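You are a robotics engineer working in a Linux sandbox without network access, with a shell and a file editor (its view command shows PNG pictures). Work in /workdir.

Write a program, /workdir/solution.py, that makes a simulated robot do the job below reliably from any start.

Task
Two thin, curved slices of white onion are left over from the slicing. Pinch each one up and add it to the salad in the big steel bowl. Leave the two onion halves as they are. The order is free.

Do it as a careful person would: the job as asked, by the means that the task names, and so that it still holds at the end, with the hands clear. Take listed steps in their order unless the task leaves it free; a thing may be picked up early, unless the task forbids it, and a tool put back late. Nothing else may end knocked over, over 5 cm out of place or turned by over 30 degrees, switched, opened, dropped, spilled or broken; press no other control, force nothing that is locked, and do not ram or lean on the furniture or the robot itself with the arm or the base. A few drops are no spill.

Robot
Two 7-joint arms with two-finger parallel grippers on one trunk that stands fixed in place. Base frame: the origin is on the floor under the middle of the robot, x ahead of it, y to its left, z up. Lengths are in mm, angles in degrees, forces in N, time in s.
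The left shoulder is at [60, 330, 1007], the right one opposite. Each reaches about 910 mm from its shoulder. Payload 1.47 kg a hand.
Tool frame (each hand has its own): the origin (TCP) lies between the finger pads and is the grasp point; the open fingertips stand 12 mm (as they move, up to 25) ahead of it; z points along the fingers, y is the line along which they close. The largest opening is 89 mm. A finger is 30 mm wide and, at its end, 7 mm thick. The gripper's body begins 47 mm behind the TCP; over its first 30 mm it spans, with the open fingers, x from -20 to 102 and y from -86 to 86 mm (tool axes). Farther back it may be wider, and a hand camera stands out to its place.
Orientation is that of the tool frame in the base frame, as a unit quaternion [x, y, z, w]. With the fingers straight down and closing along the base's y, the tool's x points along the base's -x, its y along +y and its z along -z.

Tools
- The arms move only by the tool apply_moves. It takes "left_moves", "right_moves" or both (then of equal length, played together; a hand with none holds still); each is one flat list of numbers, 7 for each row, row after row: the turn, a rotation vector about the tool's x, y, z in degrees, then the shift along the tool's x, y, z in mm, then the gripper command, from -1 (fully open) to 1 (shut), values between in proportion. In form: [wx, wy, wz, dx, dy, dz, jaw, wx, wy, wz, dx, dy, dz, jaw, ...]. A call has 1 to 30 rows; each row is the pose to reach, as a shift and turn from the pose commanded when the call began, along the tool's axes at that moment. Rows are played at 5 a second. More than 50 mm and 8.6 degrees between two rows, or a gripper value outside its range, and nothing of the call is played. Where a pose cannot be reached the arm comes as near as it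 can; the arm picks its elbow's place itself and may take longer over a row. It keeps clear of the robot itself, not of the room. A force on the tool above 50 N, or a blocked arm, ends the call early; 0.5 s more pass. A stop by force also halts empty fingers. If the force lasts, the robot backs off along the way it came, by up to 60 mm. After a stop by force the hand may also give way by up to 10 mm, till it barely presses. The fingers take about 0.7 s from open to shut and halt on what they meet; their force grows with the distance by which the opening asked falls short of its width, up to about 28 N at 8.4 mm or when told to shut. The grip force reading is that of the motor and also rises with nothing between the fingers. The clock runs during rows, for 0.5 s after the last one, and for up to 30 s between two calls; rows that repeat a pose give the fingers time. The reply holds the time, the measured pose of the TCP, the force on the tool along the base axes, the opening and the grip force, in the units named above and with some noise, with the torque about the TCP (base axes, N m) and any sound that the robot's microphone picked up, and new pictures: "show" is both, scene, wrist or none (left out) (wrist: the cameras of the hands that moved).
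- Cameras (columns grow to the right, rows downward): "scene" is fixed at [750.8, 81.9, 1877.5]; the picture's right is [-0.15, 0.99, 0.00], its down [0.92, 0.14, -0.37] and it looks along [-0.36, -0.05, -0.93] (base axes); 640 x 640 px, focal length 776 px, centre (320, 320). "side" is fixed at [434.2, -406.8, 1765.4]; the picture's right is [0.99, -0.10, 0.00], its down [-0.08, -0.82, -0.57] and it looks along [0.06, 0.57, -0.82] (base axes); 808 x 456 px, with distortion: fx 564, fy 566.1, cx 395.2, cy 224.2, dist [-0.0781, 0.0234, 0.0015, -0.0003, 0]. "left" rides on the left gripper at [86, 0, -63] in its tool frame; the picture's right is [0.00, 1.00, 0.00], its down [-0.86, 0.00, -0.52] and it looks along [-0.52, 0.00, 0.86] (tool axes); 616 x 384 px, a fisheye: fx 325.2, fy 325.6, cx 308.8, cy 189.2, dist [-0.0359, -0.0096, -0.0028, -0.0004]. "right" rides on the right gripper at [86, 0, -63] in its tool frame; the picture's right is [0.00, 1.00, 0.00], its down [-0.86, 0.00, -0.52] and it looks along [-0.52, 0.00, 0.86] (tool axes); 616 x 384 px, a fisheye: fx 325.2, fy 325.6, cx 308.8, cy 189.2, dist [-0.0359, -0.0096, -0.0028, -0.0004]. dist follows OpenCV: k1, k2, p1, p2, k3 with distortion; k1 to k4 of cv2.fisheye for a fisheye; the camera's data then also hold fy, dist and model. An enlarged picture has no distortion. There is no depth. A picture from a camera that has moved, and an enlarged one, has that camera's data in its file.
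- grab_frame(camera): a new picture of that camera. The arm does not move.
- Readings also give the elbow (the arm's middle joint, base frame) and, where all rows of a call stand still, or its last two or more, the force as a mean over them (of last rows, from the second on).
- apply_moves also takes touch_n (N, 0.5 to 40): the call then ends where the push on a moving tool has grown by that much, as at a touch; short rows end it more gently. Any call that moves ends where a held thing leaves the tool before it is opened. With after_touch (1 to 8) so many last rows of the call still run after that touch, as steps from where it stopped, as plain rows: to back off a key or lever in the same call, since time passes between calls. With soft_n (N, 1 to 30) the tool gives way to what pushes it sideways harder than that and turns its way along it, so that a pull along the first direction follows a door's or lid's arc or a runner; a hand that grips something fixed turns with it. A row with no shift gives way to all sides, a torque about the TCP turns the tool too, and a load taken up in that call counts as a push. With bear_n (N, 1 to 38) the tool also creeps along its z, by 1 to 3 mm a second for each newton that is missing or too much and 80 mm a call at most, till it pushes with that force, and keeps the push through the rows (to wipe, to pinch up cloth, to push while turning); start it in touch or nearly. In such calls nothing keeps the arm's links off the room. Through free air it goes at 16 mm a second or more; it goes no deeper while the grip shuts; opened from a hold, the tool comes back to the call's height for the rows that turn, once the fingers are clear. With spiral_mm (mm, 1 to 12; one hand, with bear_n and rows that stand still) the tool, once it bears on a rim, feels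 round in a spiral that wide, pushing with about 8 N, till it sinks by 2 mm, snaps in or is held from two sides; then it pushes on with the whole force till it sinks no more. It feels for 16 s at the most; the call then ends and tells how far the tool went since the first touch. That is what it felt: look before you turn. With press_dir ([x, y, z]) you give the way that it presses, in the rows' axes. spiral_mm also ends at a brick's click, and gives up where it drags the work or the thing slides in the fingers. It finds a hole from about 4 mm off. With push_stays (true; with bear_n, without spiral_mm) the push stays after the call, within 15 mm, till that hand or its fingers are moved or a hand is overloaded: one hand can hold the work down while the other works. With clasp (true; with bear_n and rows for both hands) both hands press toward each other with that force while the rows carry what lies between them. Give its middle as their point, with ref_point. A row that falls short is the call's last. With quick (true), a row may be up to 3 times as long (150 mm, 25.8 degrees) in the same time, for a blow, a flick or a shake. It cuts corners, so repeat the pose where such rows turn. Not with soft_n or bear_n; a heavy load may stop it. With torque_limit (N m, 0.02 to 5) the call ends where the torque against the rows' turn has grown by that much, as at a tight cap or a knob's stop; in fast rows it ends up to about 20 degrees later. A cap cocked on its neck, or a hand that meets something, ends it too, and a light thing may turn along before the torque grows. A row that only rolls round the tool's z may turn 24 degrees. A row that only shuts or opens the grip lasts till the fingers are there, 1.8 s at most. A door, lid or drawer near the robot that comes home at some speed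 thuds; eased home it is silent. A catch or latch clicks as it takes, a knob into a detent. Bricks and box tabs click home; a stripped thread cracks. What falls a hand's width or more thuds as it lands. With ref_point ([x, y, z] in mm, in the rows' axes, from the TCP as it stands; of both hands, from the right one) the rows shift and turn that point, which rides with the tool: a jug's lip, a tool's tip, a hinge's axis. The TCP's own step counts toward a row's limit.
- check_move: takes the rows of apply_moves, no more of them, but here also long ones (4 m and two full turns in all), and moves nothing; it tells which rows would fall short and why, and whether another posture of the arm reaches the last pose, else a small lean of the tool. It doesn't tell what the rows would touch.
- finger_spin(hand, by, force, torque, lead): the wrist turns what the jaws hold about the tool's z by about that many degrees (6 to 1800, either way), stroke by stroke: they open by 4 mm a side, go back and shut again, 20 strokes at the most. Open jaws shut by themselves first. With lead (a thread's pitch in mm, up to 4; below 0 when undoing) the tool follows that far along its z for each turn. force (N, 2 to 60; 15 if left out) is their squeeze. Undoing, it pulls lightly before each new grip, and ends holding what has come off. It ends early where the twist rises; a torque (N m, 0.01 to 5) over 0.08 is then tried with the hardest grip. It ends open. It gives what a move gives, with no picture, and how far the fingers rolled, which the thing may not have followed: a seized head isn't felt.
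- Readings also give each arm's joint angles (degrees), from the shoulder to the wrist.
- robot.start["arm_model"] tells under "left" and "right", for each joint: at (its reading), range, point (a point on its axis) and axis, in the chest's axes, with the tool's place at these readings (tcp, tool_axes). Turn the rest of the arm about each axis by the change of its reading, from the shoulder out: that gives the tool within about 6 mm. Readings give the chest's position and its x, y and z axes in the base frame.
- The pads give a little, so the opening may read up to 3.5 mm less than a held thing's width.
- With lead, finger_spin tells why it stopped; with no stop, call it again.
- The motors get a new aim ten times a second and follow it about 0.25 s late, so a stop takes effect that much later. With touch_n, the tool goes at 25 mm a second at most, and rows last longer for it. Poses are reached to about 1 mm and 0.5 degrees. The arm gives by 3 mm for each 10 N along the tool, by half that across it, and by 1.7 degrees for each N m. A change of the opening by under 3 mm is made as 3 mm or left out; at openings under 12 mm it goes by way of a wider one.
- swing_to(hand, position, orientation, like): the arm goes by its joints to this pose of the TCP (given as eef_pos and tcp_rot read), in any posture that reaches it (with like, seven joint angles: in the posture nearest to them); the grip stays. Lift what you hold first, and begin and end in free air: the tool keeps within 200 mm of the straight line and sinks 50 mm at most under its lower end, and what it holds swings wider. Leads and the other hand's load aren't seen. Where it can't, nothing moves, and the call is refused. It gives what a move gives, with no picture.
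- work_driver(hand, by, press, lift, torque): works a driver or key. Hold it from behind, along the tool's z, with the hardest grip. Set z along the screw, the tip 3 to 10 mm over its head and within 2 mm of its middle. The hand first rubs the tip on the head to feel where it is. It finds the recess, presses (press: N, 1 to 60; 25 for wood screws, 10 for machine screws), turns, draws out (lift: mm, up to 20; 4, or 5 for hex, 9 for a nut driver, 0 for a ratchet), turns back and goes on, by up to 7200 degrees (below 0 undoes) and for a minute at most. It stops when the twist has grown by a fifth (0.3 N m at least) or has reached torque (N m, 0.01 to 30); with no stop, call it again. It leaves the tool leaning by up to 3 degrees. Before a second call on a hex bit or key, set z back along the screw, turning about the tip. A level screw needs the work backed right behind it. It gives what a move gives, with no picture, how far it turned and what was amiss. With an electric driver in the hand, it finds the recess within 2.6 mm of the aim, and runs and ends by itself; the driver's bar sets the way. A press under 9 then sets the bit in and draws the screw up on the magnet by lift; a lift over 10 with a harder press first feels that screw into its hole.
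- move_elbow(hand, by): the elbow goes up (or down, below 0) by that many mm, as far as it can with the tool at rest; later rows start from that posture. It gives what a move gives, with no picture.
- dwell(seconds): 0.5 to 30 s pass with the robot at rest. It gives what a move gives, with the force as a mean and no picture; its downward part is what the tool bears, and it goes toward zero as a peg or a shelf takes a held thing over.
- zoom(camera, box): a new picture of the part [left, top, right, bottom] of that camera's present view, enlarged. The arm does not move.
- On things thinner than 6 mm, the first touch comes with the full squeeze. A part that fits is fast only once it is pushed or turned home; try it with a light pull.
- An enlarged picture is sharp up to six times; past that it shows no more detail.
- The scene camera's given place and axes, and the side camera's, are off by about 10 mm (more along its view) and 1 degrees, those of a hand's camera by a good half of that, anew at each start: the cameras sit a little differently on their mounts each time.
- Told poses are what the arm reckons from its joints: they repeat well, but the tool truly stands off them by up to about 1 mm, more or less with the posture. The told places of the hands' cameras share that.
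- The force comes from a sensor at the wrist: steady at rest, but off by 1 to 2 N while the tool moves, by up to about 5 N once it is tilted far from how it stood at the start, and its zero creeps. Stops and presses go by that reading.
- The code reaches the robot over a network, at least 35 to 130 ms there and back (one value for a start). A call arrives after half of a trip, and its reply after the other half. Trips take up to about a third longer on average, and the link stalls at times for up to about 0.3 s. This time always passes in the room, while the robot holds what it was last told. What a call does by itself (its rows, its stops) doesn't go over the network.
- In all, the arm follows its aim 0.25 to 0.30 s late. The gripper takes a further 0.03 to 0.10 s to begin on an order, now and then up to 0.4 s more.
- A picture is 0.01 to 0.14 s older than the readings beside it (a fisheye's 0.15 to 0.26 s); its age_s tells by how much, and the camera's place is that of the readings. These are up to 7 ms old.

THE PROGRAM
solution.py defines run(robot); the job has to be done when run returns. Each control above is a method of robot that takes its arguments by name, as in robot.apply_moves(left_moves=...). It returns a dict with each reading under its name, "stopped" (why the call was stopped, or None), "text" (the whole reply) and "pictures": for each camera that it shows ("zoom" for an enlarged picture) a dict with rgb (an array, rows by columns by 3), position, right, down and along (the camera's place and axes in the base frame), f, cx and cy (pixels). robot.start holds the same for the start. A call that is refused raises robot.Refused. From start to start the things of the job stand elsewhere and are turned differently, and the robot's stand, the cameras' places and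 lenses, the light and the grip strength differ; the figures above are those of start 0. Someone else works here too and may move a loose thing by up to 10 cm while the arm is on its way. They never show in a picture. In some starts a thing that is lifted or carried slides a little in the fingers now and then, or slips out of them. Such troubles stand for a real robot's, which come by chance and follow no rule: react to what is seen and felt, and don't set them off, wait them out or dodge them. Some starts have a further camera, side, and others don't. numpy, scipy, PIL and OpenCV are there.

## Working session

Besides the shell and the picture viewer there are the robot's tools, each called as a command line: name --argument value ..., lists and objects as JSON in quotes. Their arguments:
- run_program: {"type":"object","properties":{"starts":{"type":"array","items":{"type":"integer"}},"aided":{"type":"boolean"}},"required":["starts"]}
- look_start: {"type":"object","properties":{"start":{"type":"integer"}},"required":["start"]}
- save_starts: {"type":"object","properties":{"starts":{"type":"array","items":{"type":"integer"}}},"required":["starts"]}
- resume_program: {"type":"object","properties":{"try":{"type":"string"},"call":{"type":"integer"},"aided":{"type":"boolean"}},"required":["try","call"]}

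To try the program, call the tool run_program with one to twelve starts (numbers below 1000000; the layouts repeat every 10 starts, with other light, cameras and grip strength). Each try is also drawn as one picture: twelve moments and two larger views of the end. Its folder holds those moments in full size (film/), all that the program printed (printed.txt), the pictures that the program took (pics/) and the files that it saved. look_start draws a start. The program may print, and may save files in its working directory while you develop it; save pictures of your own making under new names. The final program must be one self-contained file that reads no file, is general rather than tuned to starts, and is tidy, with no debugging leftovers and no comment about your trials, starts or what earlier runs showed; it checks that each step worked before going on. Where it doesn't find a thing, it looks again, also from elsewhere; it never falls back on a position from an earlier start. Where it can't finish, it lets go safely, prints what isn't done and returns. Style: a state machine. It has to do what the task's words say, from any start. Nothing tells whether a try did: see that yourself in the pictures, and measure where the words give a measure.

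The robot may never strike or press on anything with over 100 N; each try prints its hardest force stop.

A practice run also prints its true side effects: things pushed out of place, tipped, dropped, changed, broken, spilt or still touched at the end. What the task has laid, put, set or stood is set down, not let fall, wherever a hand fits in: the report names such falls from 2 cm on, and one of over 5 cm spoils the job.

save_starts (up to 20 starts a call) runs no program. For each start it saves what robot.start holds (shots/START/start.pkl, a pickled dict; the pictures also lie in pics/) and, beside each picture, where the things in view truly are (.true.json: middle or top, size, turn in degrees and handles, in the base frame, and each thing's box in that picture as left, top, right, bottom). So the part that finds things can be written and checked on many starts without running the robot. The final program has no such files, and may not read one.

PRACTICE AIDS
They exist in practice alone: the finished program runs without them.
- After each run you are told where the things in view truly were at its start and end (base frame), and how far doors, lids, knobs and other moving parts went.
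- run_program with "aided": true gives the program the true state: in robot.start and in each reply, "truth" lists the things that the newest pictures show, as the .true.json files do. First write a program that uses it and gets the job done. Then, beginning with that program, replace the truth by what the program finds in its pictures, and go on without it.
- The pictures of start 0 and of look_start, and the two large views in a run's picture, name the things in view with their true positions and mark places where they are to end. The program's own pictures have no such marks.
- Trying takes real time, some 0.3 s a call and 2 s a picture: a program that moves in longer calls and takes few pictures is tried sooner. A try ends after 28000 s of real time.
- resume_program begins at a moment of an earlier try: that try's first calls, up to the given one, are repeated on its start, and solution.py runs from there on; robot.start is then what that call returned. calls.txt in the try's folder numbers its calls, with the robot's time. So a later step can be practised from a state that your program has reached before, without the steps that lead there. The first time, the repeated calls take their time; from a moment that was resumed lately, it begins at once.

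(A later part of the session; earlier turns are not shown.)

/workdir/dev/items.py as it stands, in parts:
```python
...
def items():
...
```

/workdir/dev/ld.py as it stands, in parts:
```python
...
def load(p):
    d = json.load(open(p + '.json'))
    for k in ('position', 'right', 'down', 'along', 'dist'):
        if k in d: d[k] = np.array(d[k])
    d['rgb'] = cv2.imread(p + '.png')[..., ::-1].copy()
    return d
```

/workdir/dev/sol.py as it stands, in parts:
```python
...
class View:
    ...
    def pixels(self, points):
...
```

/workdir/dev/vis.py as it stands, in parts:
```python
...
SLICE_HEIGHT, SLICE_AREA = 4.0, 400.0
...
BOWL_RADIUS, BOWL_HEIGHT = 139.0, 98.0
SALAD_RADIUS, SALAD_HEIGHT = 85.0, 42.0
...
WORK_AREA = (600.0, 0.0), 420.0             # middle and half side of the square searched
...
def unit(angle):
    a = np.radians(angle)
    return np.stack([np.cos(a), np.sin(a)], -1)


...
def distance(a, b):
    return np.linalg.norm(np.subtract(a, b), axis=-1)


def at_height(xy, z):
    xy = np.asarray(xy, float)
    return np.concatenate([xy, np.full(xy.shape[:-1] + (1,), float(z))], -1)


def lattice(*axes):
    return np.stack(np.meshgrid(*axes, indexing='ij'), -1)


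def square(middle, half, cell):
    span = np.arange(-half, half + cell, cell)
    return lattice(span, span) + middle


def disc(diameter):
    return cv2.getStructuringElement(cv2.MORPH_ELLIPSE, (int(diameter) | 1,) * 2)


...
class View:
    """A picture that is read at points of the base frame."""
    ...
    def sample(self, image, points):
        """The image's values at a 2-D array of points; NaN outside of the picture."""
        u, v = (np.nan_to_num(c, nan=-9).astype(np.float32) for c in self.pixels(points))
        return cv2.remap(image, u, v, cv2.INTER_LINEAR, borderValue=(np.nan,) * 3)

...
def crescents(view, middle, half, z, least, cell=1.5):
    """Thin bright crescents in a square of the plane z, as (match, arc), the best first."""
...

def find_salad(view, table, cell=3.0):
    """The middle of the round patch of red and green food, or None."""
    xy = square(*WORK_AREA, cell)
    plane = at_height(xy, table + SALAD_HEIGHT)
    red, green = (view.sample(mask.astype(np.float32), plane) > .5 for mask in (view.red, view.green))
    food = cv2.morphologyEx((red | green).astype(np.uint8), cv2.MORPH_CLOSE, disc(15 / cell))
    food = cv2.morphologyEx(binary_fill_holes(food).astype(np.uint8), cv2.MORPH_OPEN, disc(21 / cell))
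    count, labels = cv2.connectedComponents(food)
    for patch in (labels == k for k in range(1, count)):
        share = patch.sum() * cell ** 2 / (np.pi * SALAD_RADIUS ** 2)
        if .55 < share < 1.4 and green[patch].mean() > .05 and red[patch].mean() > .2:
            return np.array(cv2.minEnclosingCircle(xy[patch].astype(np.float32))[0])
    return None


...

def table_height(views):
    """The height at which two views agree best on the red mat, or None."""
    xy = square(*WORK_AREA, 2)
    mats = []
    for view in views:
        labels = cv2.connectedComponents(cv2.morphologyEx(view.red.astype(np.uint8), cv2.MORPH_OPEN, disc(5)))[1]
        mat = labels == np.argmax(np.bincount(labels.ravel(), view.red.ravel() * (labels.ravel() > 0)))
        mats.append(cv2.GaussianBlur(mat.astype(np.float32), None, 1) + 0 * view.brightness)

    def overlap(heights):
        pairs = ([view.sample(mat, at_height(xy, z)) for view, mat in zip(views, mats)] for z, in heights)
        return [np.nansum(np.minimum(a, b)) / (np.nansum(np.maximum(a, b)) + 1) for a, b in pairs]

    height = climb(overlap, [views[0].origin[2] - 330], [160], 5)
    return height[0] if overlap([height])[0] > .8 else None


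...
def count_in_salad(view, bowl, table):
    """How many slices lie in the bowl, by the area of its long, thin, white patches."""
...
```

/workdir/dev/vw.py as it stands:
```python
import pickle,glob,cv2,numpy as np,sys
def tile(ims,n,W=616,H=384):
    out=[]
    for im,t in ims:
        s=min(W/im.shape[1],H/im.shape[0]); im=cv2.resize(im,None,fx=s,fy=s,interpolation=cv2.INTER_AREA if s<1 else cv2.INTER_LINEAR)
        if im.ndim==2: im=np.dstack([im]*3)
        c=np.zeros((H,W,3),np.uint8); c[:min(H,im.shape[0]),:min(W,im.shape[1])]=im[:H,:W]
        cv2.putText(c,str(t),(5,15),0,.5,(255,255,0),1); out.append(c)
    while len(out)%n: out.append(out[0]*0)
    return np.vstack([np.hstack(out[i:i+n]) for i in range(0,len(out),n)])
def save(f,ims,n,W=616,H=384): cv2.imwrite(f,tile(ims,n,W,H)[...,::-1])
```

save_starts --starts '[46,48,26,28,36,38,56,58,66,68]'

```text
shots/46: start.pkl, pics/000_scene.true.json, pics/000_right.true.json, pics/000_left.true.json, pics/000_side.true.json
shots/48: start.pkl, pics/000_scene.true.json, pics/000_right.true.json, pics/000_left.true.json, pics/000_side.true.json
shots/26: start.pkl, pics/000_scene.true.json, pics/000_right.true.json, pics/000_left.true.json, pics/000_side.true.json
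shots/28: start.pkl, pics/000_scene.true.json, pics/000_right.true.json, pics/000_left.true.json, pics/000_side.true.json
shots/36: start.pkl, pics/000_scene.true.json, pics/000_right.true.json, pics/000_left.true.json, pics/000_side.true.json
shots/38: start.pkl, pics/000_scene.true.json, pics/000_right.true.json, pics/000_left.true.json, pics/000_side.true.json
shots/56: start.pkl, pics/000_scene.true.json, pics/000_right.true.json, pics/000_left.true.json, pics/000_side.true.json
shots/58: start.pkl, pics/000_scene.true.json, pics/000_right.true.json, pics/000_left.true.json, pics/000_side.true.json
shots/66: start.pkl, pics/000_scene.true.json, pics/000_right.true.json, pics/000_left.true.json, pics/000_side.true.json
shots/68: start.pkl, pics/000_scene.true.json, pics/000_right.true.json, pics/000_left.true.json, pics/000_side.true.json
```

```bash
cd /workdir/dev; python3 - <<'E'
import pickle,cv2,numpy as np
from vw import save
ims=[]
for s in (46,48):
    st=pickle.load(open(f'../shots/{s}/start.pkl','rb'))
    V=pickle.load(open(f'../runs/023_start{s}/views.pkl','rb'))
    ims+=[(st['pictures']['right']['rgb'],f'{s} start right')]+[(v['pic']['rgb'],f"{s} look") for v in V]
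    print(s,st['right_eef_pos'],st['right_tcp_rot'],st['left_eef_pos'],st['left_tcp_rot'],[v['off'].round(1) for v in V])
save('../v/a.png',ims,3,500,312)
E
```

```text
46 [317.4, -636.2, 1195.5] [-0.001, 1.0, 0.001, 0.0] [368.9, 130.1, 1245.0] [0.001, 1.0, 0.0, 0.0] [array([ 3. , -1.1, 10.3]), array([ 2.7, -1.6, 10.6])]
48 [276.0, -160.8, 1293.5] [-0.001, 1.0, 0.001, 0.0] [383.2, 81.1, 1226.2] [0.0, 1.0, 0.0, 0.0] [array([-5.3, -0.1, -2.9]), array([-5.4, -0.2, -2.4])]
```

View /workdir/v/a.png

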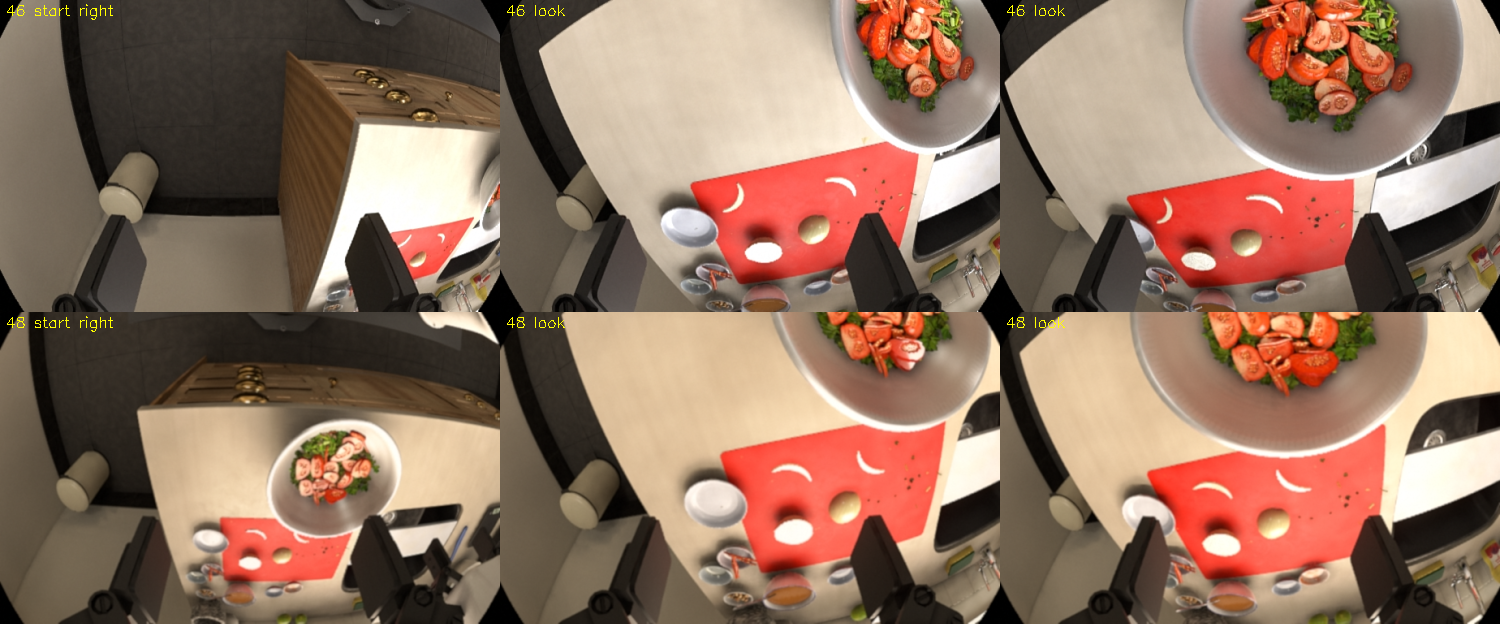

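```bash
cd /workdir/dev; python3 - <<'E'
s=open('vis.py').read()
a=s.index('def find_salad'); b=s.index('def table_height')
s=s[:a]+'''def find_salad(view, table, cell=5.0):
    """The middle of the round patch of red and green food with bare steel around it, or None."""
    xy = square(*WORK_AREA, cell)
    plane = at_height(xy, table + SALAD_HEIGHT)
    red, green = (np.nan_to_num(view.sample(mask.astype(np.float32), plane)) for mask in (view.red, view.green))
    radius = distance(square((0, 0), BOWL_RADIUS + 1, cell), (0, 0))
    inside, around = radius < SALAD_RADIUS, (radius > SALAD_RADIUS + 20) & (radius < BOWL_RADIUS)

    def share(mask, area):
        return cv2.filter2D(mask, -1, (area / area.sum()).astype(np.float32), borderType=cv2.BORDER_CONSTANT)

    food = cv2.morphologyEx(np.maximum(red, green), cv2.MORPH_CLOSE, disc(35 / cell))
    match = (share(food, inside) - share(food, around)) * (np.minimum(share(green, inside), share(red, inside)) > .03)
    DBG[:] = [match.max()]
    return xy.reshape(-1, 2)[match.argmax()] if match.max() > .3 else None


def find_bowl(view, table):
    """The middle of the bowl's rim around the salad, or None."""
    salad = find_salad(view, table)
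    if salad is None:
        return None
    rays = unit(np.arange(0, 360, 3))

    def edge(middles):
        inner, outer = (view.sample(view.brightness, at_height(middles[:, None] + rays * r, table + BOWL_HEIGHT))
                        for r in (BOWL_RADIUS - 2.5, BOWL_RADIUS + 2.5))
        return np.nan_to_num(inner - outer).clip(-.05, .25).mean(1)

    trials = square(salad, 40, 2).reshape(-1, 2)
    DBG.append(edge(trials).max())
    return trials[np.argmax(edge(trials))]

DBG = []
'''+s[b:]
open('visx.py','w').write(s)
E
cat > t9.py <<'E'
import pickle,json,glob,sys,numpy as np,collections,os
import visx as X, vis as O
from multiprocessing import Pool
B={s:np.array([t for t in json.load(open(glob.glob(f'/workdir/shots/{s}/pics/*scene.true.json')[0]))['things'] if 'bowl' in t['name']][0]['centre'][:2]) for s in range(10)}
def job(a):
    kind,s,k=a; out=[]
    if kind=='shot':
        st=pickle.load(open(f'/workdir/shots/{s}/start.pkl','rb'))
        L=[(c,st['pictures'][c],(0,0,0)) for c in('right','left','scene')]
    else:
        L=[(v['state'],v['pic'],v['off']) for v in pickle.load(open(k,'rb'))[:24]]
    for i,(c,p,off) in enumerate(L):
        b=X.find_bowl(X.View(p,off),881); d=list(X.DBG); o=O.find_bowl(O.View(p,off),881)
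        out.append((c,s,i,None if b is None else np.linalg.norm(b-B[s%10]),None if o is None else np.linalg.norm(o-B[s%10]),d))
    return out
if __name__=='__main__':
    J=[('shot',int(s),0) for s in os.listdir('/workdir/shots')]+[('run',int(f.split('start')[1].split('/')[0]),f) for f in glob.glob('/workdir/runs/02[13]*/views.pkl')]
    R=sum(Pool(4).map(job,J),[])
    pickle.dump(R,open('/tmp/t9.pkl','wb'))
    for c in sorted({r[0] for r in R}):
        rs=[r for r in R if r[0]==c]; e=[r[3] for r in rs if r[3] is not None]; eo=[r[4] for r in rs if r[4] is not None]
        print(c,len(rs),'new',len(e),np.percentile(e or [0],[50,90,100]).round(0),'old',len(eo),np.percentile(eo or [0],[50,90,100]).round(0),'match',np.percentile([r[5][0] for r in rs],[0,10,50]).round(2),'edge',np.percentile([r[5][1] for r in rs if len(r[5])>1] or [0],[0,10,50]).round(3))
    print([(r[:3],round(r[3]),np.round(r[5],3).tolist()) for r in R if r[3] and r[3]>(12 if r[0] not in('scene','left','right') else 30)][:30])
E
nproc; time python3 t9.py
```

```text
2
align 76 new 0 [0. 0. 0.] old 0 [0. 0. 0.] match [ 0. -0.  0.] edge [0. 0. 0.]
approach 50 new 23 [  9.  96. 101.] old 10 [ 8.  9. 10.] match [0.   0.   0.09] edge [0.02  0.022 0.041]
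carry 73 new 73 [ 7. 16. 19.] old 73 [ 7. 17. 19.] match [0.81 0.88 0.93] edge [0.012 0.028 0.043]
check 64 new 64 [ 8. 16. 43.] old 64 [ 9. 17. 23.] match [0.86 0.89 0.94] edge [0.016 0.029 0.043]
descend 49 new 0 [0. 0. 0.] old 0 [0. 0. 0.] match [0. 0. 0.] edge [0. 0. 0.]
left 30 new 30 [ 7. 14. 17.] old 29 [ 7. 14. 18.] match [0.82 0.88 0.95] edge [0.057 0.085 0.122]
right 30 new 28 [ 7. 12. 16.] old 26 [ 8. 12. 17.] match [0.   0.72 0.92] edge [0.057 0.068 0.1  ]
scene 30 new 30 [17. 26. 37.] old 30 [16. 26. 37.] match [0.87 0.97 0.99] edge [0.042 0.054 0.084]
search 17 new 10 [3. 4. 5.] old 1 [5. 5. 5.] match [0.   0.   0.35] edge [0.048 0.05  0.073]
survey 40 new 20 [4. 6. 8.] old 7 [4. 6. 6.] match [ 0.   -0.    0.29] edge [0.033 0.036 0.048]
[(('scene', 5, 2), 37, [0.9850000143051147, 0.06199999898672104]), (('scene', 66, 2), 31, [0.9729999899864197, 0.0860000029206276]), (('approach', 47, 2), 13, [0.5519999861717224, 0.02199999988079071]), (('carry', 47, 6), 17, [0.8930000066757202, 0.03400000184774399]), (('carry', 47, 7), 13, [0.8989999890327454, 0.02199999988079071]), (('carry', 47, 8), 14, [0.9390000104904175, 0.024000000208616257]), (('carry', 47, 9), 19, [0.9599999785423279, 0.03099999949336052]), (('check', 47, 10), 16, [0.9549999833106995, 0.03700000047683716]), (('check', 47, 11), 18, [0.9570000171661377, 0.020999999716877937]), (('carry', 47, 15), 16, [0.8980000019073486, 0.03400000184774399]), (('check', 47, 17), 14, [0.8889999985694885, 0.03200000151991844]), (('carry', 37, 6), 15, [0.9440000057220459, 0.02800000086426735]), (('carry', 37, 7), 16, [0.9279999732971191, 0.01899999938905239]), (('check', 37, 8), 14, [0.9160000085830688, 0.032999999821186066]), (('check', 37, 9), 43, [0.925000011920929, 0.020999999716877937]), (('carry', 37, 14), 15, [0.9269999861717224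, 0.027000000700354576]), (('approach', 35, 2), 98, [0.3490000069141388, 0.02199999988079071]), (('carry', 35, 10), 14, [0.9279999732971191, 0.07500000298023224]), (('check', 35, 11), 16, [0.9610000252723694, 0.054999999701976776]), (('check', 35, 12), 20, [0.9599999785423279, 0.039000000804662704]), (('carry', 35, 18), 16, [0.9359999895095825, 0.05700000002980232]), (('check', 35, 19), 14, [0.9440000057220459, 0.057999998331069946]), (('check', 35, 20), 16, [0.9380000233650208, 0.04800000041723251]), (('check', 35, 21), 16, [0.953000009059906, 0.04800000041723251]), (('carry', 49, 6), 14, [0.9049999713897705, 0.03099999949336052]), (('check', 49, 8), 17, [0.8949999809265137, 0.03999999910593033]), (('approach', 45, 2), 101, [0.3409999907016754, 0.019999999552965164]), (('carry', 40, 6), 16, [0.9160000085830688, 0.03700000047683716]), (('approach', 40, 10), 14, [0.5379999876022339, 0.027000000700354576]), (('carry', 40, 13), 16, [0.9240000247955322, 0.035999998450279236])]
real	0m16.558s
user	0m26.022s
sys	0m5.738s
```

```bash
cd /workdir/dev; python3 - <<'E'
import pickle,json,glob,cv2,numpy as np
import visx as X
from vw import save
B={s:np.array([t for t in json.load(open(glob.glob(f'/workdir/shots/{s}/pics/*scene.true.json')[0]))['things'] if 'bowl' in t['name']][0]['centre'][:2]) for s in range(10)}
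ims=[]
for run,s,i in [('023',47,6),('023',47,9),('021',37,9),('021',35,12),('023',45,2),('023',40,10)]:
    v=pickle.load(open(f'/workdir/runs/{run}_start{s}/views.pkl','rb'))[i]
    w=X.View(v['pic'],v['off']); im=v['pic']['rgb'].copy()
    b=X.find_bowl(w,881)
    for c,col in((B[s%10],(0,255,0)),(b,(0,0,255))):
        u,vv=w.pixels(X.at_height(c+139*X.unit(np.arange(0,360,2)),979))
        for a,bb in zip(u,vv):
            if np.isfinite(a): cv2.circle(im,(int(a),int(bb)),1,col,-1)
    ims.append((im,f'{s} {i} {b-B[s%10]} sal {X.find_salad(w,881)-B[s%10]}'))
save('../v/a.png',ims,3,500,312)
E
```

```text
(no output)
```

View /workdir/v/a.png

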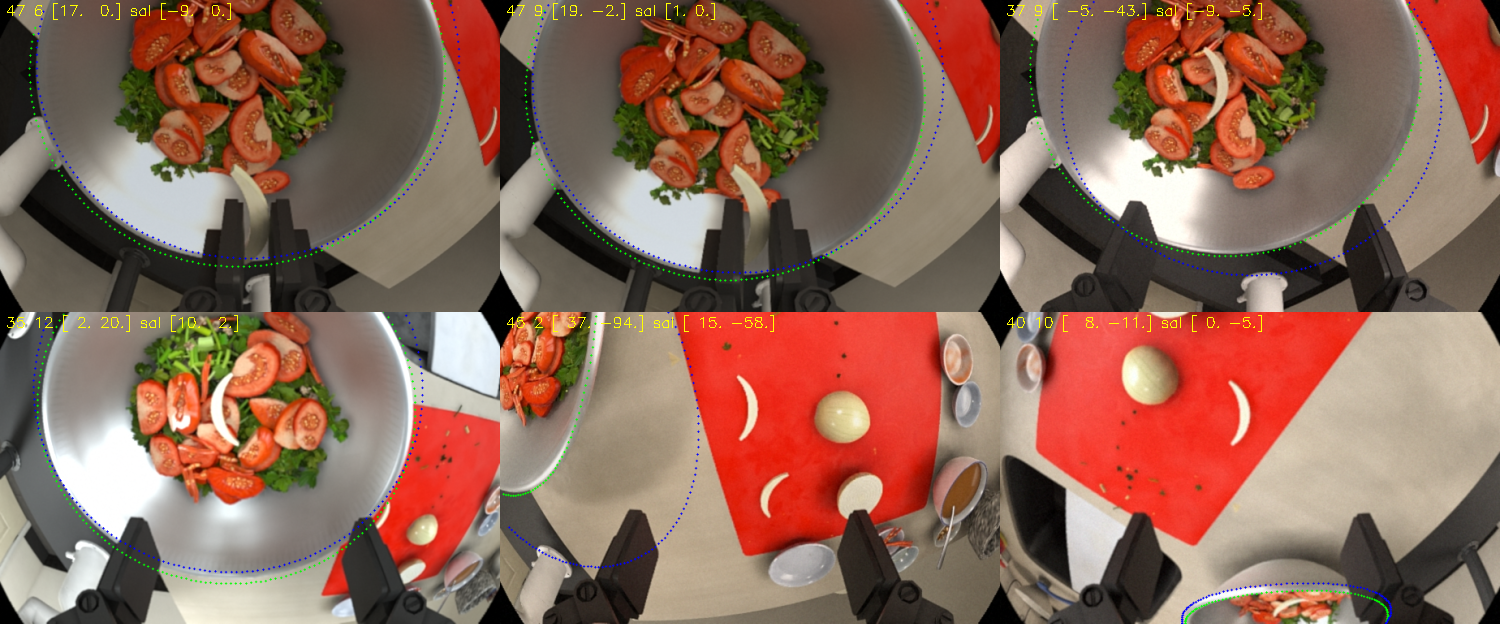

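```bash
cd /workdir/dev; python3 - <<'E'
s=open('visx.py').read()
s=s.replace("match.max() > .3","match.max() > .6")
s=s.replace("for r in (BOWL_RADIUS - 2.5, BOWL_RADIUS + 2.5))","for r in (BOWL_RADIUS - 4, BOWL_RADIUS + 1))")
s=s.replace("np.nan_to_num(inner - outer).clip(-.05, .25).mean(1)","np.nan_to_num(abs(inner - outer)).clip(0, .1).mean(1)")
s=s.replace("square(salad, 40, 2)","square(salad, 20, 2)")
open('visx.py','w').write(s)
s=open('t9.py').read()
s=s.replace("o=O.find_bowl(O.View(p,off),881)","o=X.find_salad(X.View(p,off),881)").replace("'old'","'salad'").replace("[:30])","[:0])")
open('t9.py','w').write(s)
E
python3 t9.py | grep -v -e align -e descend
```

```text
approach 50 new 8 [ 9. 10. 10.] salad 8 [28. 30. 30.] match [0.   0.   0.09] edge [0.017 0.018 0.02 ]
carry 73 new 73 [ 9. 16. 18.] salad 73 [10. 11. 16.] match [0.81 0.88 0.93] edge [0.022 0.027 0.032]
check 64 new 64 [10. 14. 17.] salad 64 [10. 12. 15.] match [0.86 0.89 0.94] edge [0.029 0.031 0.036]
left 30 new 30 [ 7. 14. 17.] salad 30 [10. 18. 25.] match [0.82 0.88 0.95] edge [0.042 0.06  0.08 ]
right 30 new 28 [10. 20. 23.] salad 28 [11. 21. 22.] match [0.   0.72 0.92] edge [0.046 0.05  0.066]
scene 30 new 30 [16. 27. 41.] salad 30 [18. 32. 46.] match [0.87 0.97 0.99] edge [0.047 0.051 0.066]
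search 17 new 1 [1. 1. 1.] salad 1 [17. 17. 17.] match [0.   0.   0.35] edge [0.034 0.034 0.034]
survey 40 new 5 [ 7. 17. 22.] salad 5 [21. 27. 30.] match [ 0.   -0.    0.29] edge [0.025 0.025 0.031]
[]
```

```bash
cd /workdir/dev; cat > t10.py <<'E'
import pickle,json,glob,cv2,numpy as np,sys
import vis as X
from vw import save
ims=[]
for f in sorted(glob.glob(f'/workdir/runs/{sys.argv[1]}*/views.pkl')):
    V=pickle.load(open(f,'rb')); o=[]
    for i,v in enumerate(V):
        if v['state']!='check': continue
        w=X.View(v['pic'],v['off']); n=X.count_in_salad(w,v['bowl'],v['table']); o.append(n)
        if n>2: ims.append((np.nan_to_num(w.sample(w.smooth,X.at_height(X.square(v['bowl'],110,.6),v['table']+42))).astype(np.uint8),f'{i} {n}'))
    print(f.split('/')[3],o,end='; ')
if ims: save('../v/a.png',ims[:4],2,368,368)
E
python3 t10.py 023
```

```text
023_start40 [1, 1, 2, 2]; 023_start41 [1, 1, 2, 2]; 023_start42 [1, 1, 2, 2]; 023_start43 [1, 1, 2, 2]; 023_start44 [1, 1, 2, 2]; 023_start45 [1, 1, 2, 2]; 023_start46 []; 023_start47 [1, 2, 2, 2]; 023_start48 []; 023_start49 [1, 1, 2, 2]; 
```

View /workdir/v/a.png

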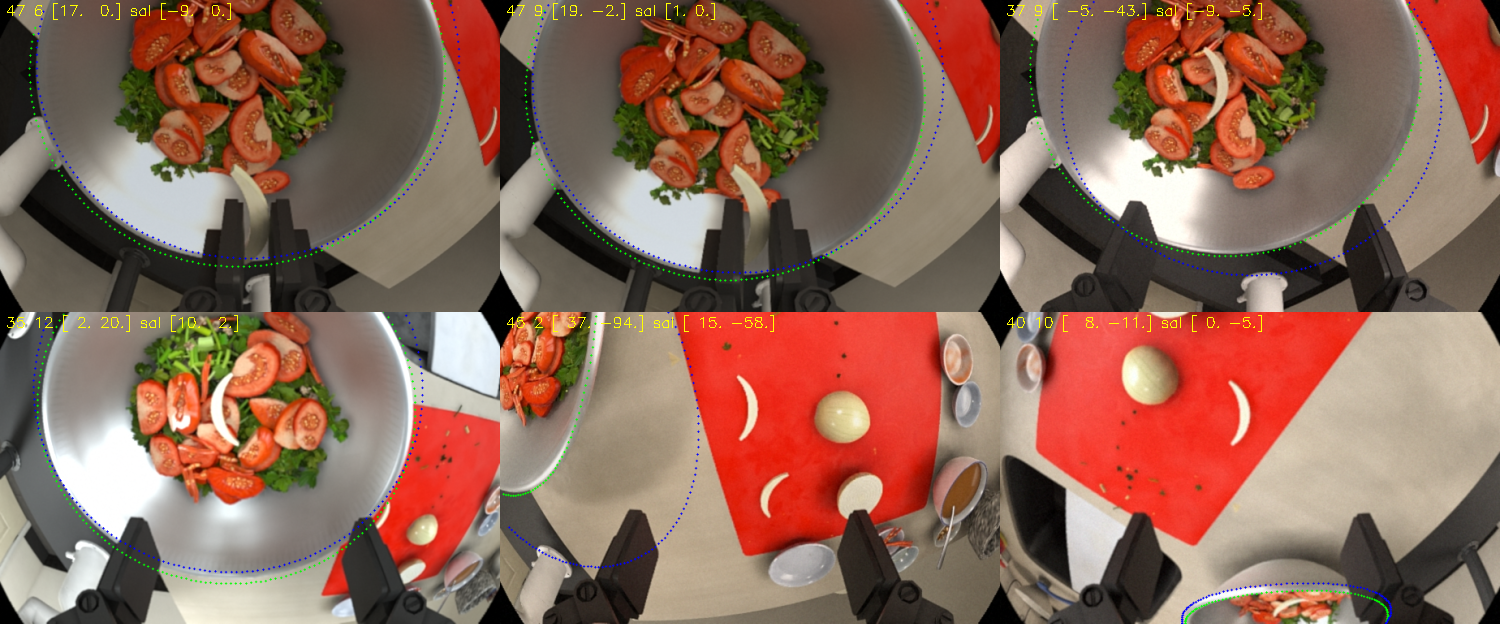

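```bash
cd /workdir/dev; cat > t10.py <<'E'
import pickle,json,glob,cv2,numpy as np,sys
import vis as X
from vis import *
from vw import save
B={s:np.array([t for t in json.load(open(glob.glob(f'/workdir/shots/{s}/pics/*scene.true.json')[0]))['things'] if 'bowl' in t['name']][0]['centre'][:2]) for s in range(10)}
def mask(view,bowl,table):
    xy = square(bowl, SALAD_RADIUS + 25, 1)
    white = view.sample(view.smooth, at_height(xy, table + SALAD_HEIGHT)).min(-1)
    ground = cv2.morphologyEx(np.nan_to_num(white, nan=255), cv2.MORPH_OPEN, disc(21))
    level = np.nanpercentile(white[distance(xy, bowl) < SALAD_RADIUS - 15], 75)
    return xy,(white - np.maximum(ground, level) > 70 + .3 * level)
ims=[]; bad=0; n=0
for f in sorted(glob.glob(f'/workdir/runs/{sys.argv[1]}*/views.pkl')):
    s=int(f.split('start')[1].split('/')[0])
    V=[v for v in pickle.load(open(f,'rb')) if v['state']=='check']; o=[]
    for i,v in enumerate(V[:4]):
        w=View(v['pic'],v['off']); shown=False
        for d in [(0,0),(15,0),(-15,0),(0,15),(0,-15)]:
            b=B[s%10]+d; c=count_in_salad(w,b,v['table']); n+=1
            if c!=1+i//2:
                bad+=1
                if not shown:
                    shown=True; xy,m=mask(w,b,v['table'])
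                    im=np.nan_to_num(w.sample(w.smooth,at_height(xy,v['table']+42))).astype(np.uint8); im[m]=(0,0,255)
                    ims.append((im,f'{s} {i} {d} {c}'))
print(bad,'of',n)
if ims: save('../v/a.png',ims[:8],4,260,260)
E
python3 t10.py 023
```

```text
13 of 160
```

View /workdir/v/a.png

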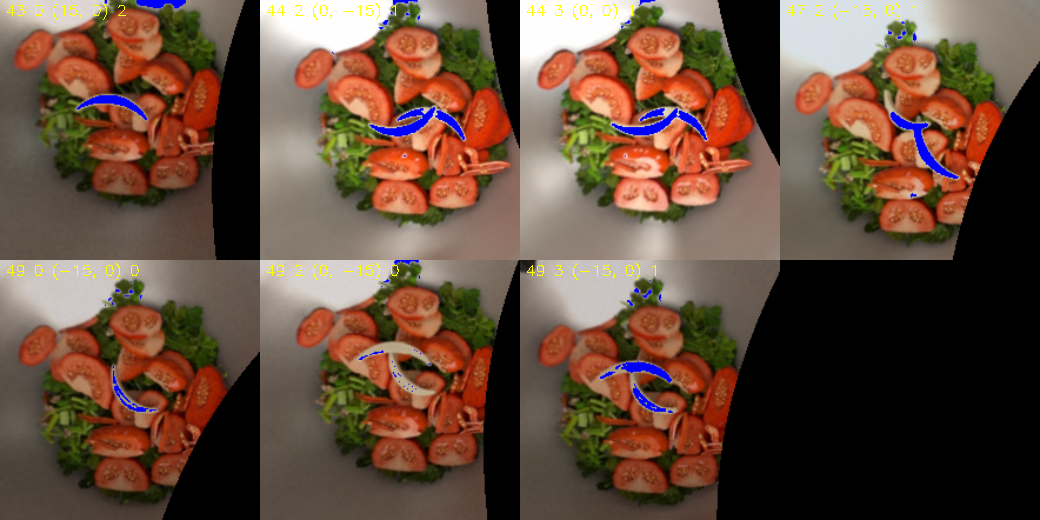

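```bash
cd /workdir/dev; cat > t11.py <<'E'
import pickle,json,glob,cv2,numpy as np,sys,collections
from vis import *
B={s:np.array([t for t in json.load(open(glob.glob(f'/workdir/shots/{s}/pics/*scene.true.json')[0]))['things'] if 'bowl' in t['name']][0]['centre'][:2]) for s in range(10)}
D=[]
for f in sorted(glob.glob('/workdir/runs/023*/views.pkl')+[f'/workdir/runs/021_start{s}/views.pkl' for s in(30,32,33,34,36,37)]+[f'/workdir/runs/016_start{s}/views.pkl' for s in (0,6)]):
    s=int(f.split('start')[1].split('/')[0])
    V=[v for v in pickle.load(open(f,'rb')) if v['state']=='check']
    if len(V)!=4: continue
    for i,v in enumerate(V):
        w=View(v['pic'],v['off'])
        for d in [(0,0),(12,0),(-12,0),(0,12),(0,-12)]:
            b=B[s%10]+d; xy=square(b,BOWL_RADIUS,1)
            white = w.sample(w.smooth, at_height(xy, v['table'] + SALAD_HEIGHT)).min(-1)
            ground = cv2.morphologyEx(np.nan_to_num(white, nan=255), cv2.MORPH_OPEN, disc(21))
            D.append((s,i,b,xy,white,ground))
for pc,a,k in [(75,70,.3),(75,50,.3),(75,40,.5),(50,60,.6),(50,50,.8),(50,40,1),(50,50,1),(60,50,.6),(60,40,.8),(60,30,1)]:
    c=collections.Counter()
    for s,i,b,xy,white,ground in D:
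        ins=distance(xy,b)<SALAD_RADIUS
        level=np.nanpercentile(white[distance(xy,b)<SALAD_RADIUS-15],pc)
        n,lab=cv2.connectedComponents(((white-np.maximum(ground,level)>a+k*level)&ins).astype(np.uint8))
        P=[xy[lab==j].astype(np.float32) for j in np.flatnonzero(np.bincount(lab.ravel())>60)[1:]]
        c[sum(int(len(p)/SLICE_AREA+.6) for p in P if cv2.minEnclosingCircle(p)[1]>18)-1-i//2]+=1
    print(pc,a,k,dict(c))
E
python3 t11.py
```

```text
75 70 0.3 {0: 311, -1: 8, -2: 1}
75 50 0.3 {0: 320}
75 40 0.5 {0: 318, -1: 2}
50 60 0.6 {0: 289, 1: 29, 2: 2}
50 50 0.8 {0: 252, 1: 66, 2: 2}
50 40 1 {0: 224, 1: 94, 2: 2}
50 50 1 {0: 308, 1: 12}
60 50 0.6 {0: 311, 1: 9}
60 40 0.8 {0: 301, 1: 19}
60 30 1 {0: 289, 1: 31}
```

```bash
cd /workdir; for d in runs/023* runs/016*; do echo $(basename $d) $(grep -E '^survey' $d/states.txt | sed 's/.*seen//; s/->.*//') '|' $(grep -E '^approach' $d/states.txt | sed 's/approach right//; s/ h.*//'); done; grep -h -B3 -A6 -n -i 'slip\|held thing' runs/021_start39/log.txt | head -30 | cut -c1-140
```

```text
023_start40 [(([ 684.1, -134.6]), 297), (([670.8, -36.7]), 209)] | [ 692.8 -132.1] [678. -36.5]
023_start41 [(([676.6, -14.9]), 152), (([676.9, -92.7]), 148)] | [681.4 -12.6] [681.2 -92.2]
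023_start42 [(([ 643.7, -102.8]), 280), (([ 636.2, -213.1]), 174)] | [ 648.6 -102.9] [ 637.6 -214. ]
023_start43 [(([651.7, -78.5]), 146), (([ 622.4, -219.2]), 347)] | [652.6 -77.9] [ 622.4 -221.5]
023_start44 [(([ 611., -197.]), 128), (([631.5, -76.4]), -5)] | [ 613.9 -197.8] [634.5 -75.8]
023_start45 [(([682.5, -50.9]), 346), (([ 675.4, -146.1]), 149)] | [688.8 -43.6] [ 681. -143.1]
023_start46 survey |
023_start47 [(([688.2, -40.2]), 288), (([ 656.8, -169.3]), 301)] | [699. -41.2] [ 666. -172.8]
023_start48 survey |
023_start49 [(([ 668.2, -155.8]), 299), (([699.5, -52.8]), 150)] | [ 673.6 -155.8] [705.4 -50.3]
016_start0 |
016_start1 |
016_start6 |grep: runs/016_start0/states.txt: No such file or directory
grep: runs/016_start0/states.txt: No such file or directory
grep: runs/016_start1/states.txt: No such file or directory
grep: runs/016_start1/states.txt: No such file or directory
grep: runs/016_start6/states.txt: No such file or directory
grep: runs/016_start6/states.txt: No such file or directory
```

```bash
cd /workdir; python3 - <<'E'
import json,glob,collections
N=collections.OrderedDict()
for f in glob.glob('shots/*/pics/*.true.json'):
    for t in json.load(open(f))['things']:
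        N.setdefault(t['name'],[]).append((f.split('/')[1],t['centre'],t['size'],t['foot_top_z']))
for k,v in N.items():
    if any(w in k for w in('tomato','chilli','herb','pork')): continue
    print(k,len(v),v[0])
E
awk '/^LIFT/{c++} c==1' runs/021_start39/log.txt | head -14 | cut -c1-150; cat runs/021_start39/printed.txt | head -3
```

```text
slice of onion 240 ('3', [611.0, -217.0, 883.0], [53.0, 36.0, 4.0], [881.0, 885.0])
big steel salad bowl 120 ('3', [440.0, 70.0, 929.0], [278.0, 278.0, 98.0], [880.0, 978.0])
LIFT
  t67.3 r n2 [675.7, -153.3, 919.0] F[0.1, -0.1, 0.2] ask10 w11.2 g2.4 j7 -36.4  
  t68.1 r n1 [675.8, -153.4, 918.9] F[0.1, -0.2, 0.4] ask10 w11.2 g2.6 j7 -36.4  
  t68.8 r n1 [675.8, -153.4, 918.9] F[0.0, -0.2, 0.3] ask10 w11.2 g2.4 j7 -36.4  
  t69.6 r n1 [675.8, -153.4, 918.9] F[0.2, -0.2, 0.1] ask10 w11.2 g2.2 j7 -36.4  
  t70.4 r n1 [675.8, -153.4, 918.9] F[0.1, -0.2, 0.2] ask10 w11.2 g2.1 j7 -36.4  
  t72.2 r n7 [676.1, -156.8, 1042.3] F[0.0, -0.5, 0.1] ask10 w10.0 g0.1 j7 -29.9 stopped in row 6 (right hand): 
RECOVER
  t73.2 r n1 [676.0, -156.9, 1042.5] F[-0.4, -0.1, -0.1] ask22 w22.0 g0.1 j7 -29.9  
  t74.5 r n1 [676.0, -156.9, 1042.6] F[-0.3, -0.1, -0.2] ask89 w88.8 g0.0 j7 -29.9  
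SEARCH
  t78.7 r n18 [577.5, -167.7, 1116.6] F[0.0, -0.3, 0.2] ask89 w88.8 g0.0 j7 -136.4  
  t80.1 r n4 [560.2, -170.2, 1130.1] F[0.3, -0.2, -0.1] ask89 w88.8 g0.0 j7 -153.7  
APPROACH
LIFT: stopped in row 6 (right hand): the held thing left the tool; the commanded pose is now the measured one
PINCH: the fingers do not get beside the slice
PINCH: the fingers do not get beside the slice
```

```bash
cd /workdir/dev; cat > t12.py <<'E'
import pickle,glob,cv2,numpy as np,sys
from vis import *
from vw import save
ims=[]
for s in (40,44,45):
    V=pickle.load(open(f'/workdir/runs/023_start{s}/views.pkl','rb'))
    V=[v for v in V if v['state'] in('survey','approach')]
    for z in (881,896,911,926):
        xy=square((730,-130),170,1); im=np.zeros(xy.shape[:2]+(3,),np.uint8)
        for c,v in enumerate([V[0],V[2],V[3]]):
            w=View(v['pic'],v['off'])
            m=w.sample(w.red.astype(np.float32),at_height(xy,z))
            im[...,c]=np.where(np.isnan(m),60,255*(m<.5))
        for k in range(0,341,50): im[k,::5]=128; im[::5,k]=128
        ims.append((im,f'{s} z{z-881}'))
save('../v/a.png',ims,4,341,341)
E
python3 t12.py
```

```text
(no output)
```

View /workdir/v/a.png

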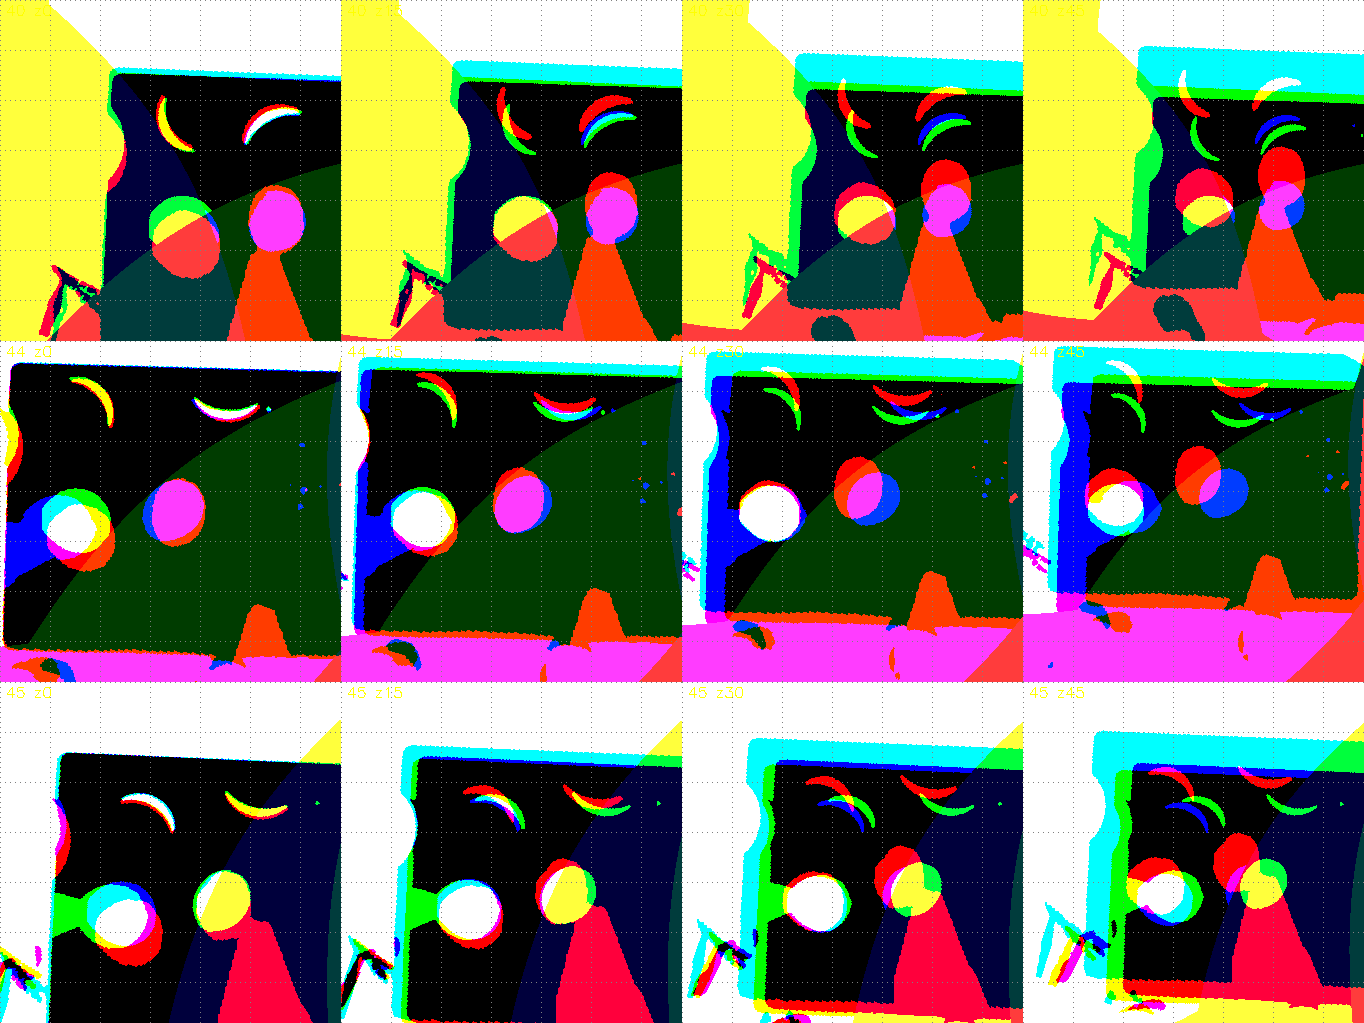

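```bash
cd /workdir/dev; cat > t13.py <<'E'
import pickle,glob,cv2,numpy as np,sys
from vis import *
from vw import save
ims=[]
for f in sorted(glob.glob('/workdir/runs/023*/views.pkl'))+['/workdir/runs/016_start1/views.pkl','/workdir/runs/021_start36/views.pkl']:
    V=[v for v in pickle.load(open(f,'rb')) if v['state']=='carry']; o=[]
    for i,v in enumerate(V[:4]):
        w=View(v['pic'],v['off']); R=Rotation.from_quat(v['q'])
        tip=v['p']+R.apply((0,0,21))
        c=[m for m,a in crescents(w,tip[:2],30,tip[2],.05) if distance(a[:2]+42*unit(a[2]),tip[:2])<10]
        o.append(round(float(c[0]),2) if c else 0)
        if i in(0,2):
            pts=v['p']+R.apply(at_height(lattice(np.arange(40,-30,-.5),np.arange(-20,20,.5)),21).reshape(-1,3)).reshape(140,80,3)
            ims.append((np.nan_to_num(w.sample(w.smooth,pts)).astype(np.uint8),f.split('start')[1][:2]))
    print(f.split('/')[3],o,end='; ')
save('../v/a.png',ims,10,120,210)
E
python3 t13.py
```

```text
023_start40 [0, 0.18, 0.27, 0.26]; 023_start41 [0.26, 0.25, 0, 0]; 023_start42 [0.3, 0, 0, 0]; 023_start43 [0, 0.31, 0, 0]; 023_start44 [0.2, 0.25, 0, 0]; 023_start45 [0, 0, 0.26, 0.32]; 023_start46 []; 023_start47 [0, 0, 0.2, 0]; 023_start48 []; 023_start49 [0, 0, 0, 0]; 016_start1 [0.22, 0.25, 0.11, 0]; 021_start36 [0, 0.31, 0, 0.17]; 
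```

View /workdir/v/a.png

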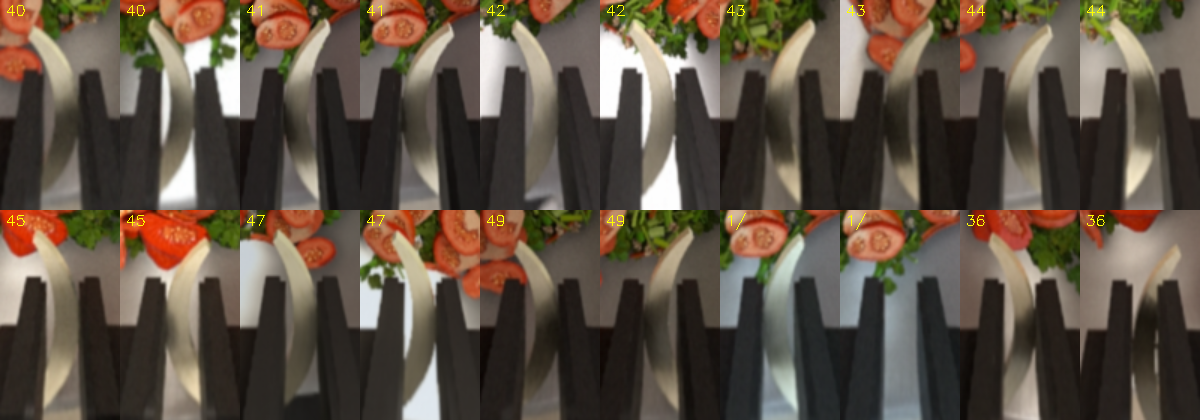

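```bash
cd /workdir/dev; python3 - <<'E'
import pickle,cv2,numpy as np
from vis import *
from vw import save
V=pickle.load(open('/workdir/runs/023_start45/views.pkl','rb')); ims=[]
for st in('descend','carry'):
    v=[v for v in V if v['state']==st][0]; w=View(v['pic'],v['off']); R=Rotation.from_quat(v['q'])
    g=lattice(np.arange(30,-50,-.25),np.arange(-70,70,.25)); pts=np.stack([15+0*g[...,0],g[...,1],g[...,0]],-1)
    im=np.nan_to_num(w.sample(w.rgb,v['p']+R.apply(pts.reshape(-1,3)).reshape(pts.shape)))
    im=(255*(im/255)**.55).astype(np.uint8); im[::40,::4]=(0,255,0); im[::4,::40]=(0,255,0)
    ims.append((im,f"w{v['w']} grid 10mm, top z=30"))
save('../v/a.png',ims,2,560,320)
E
```

```text
(no output)
```

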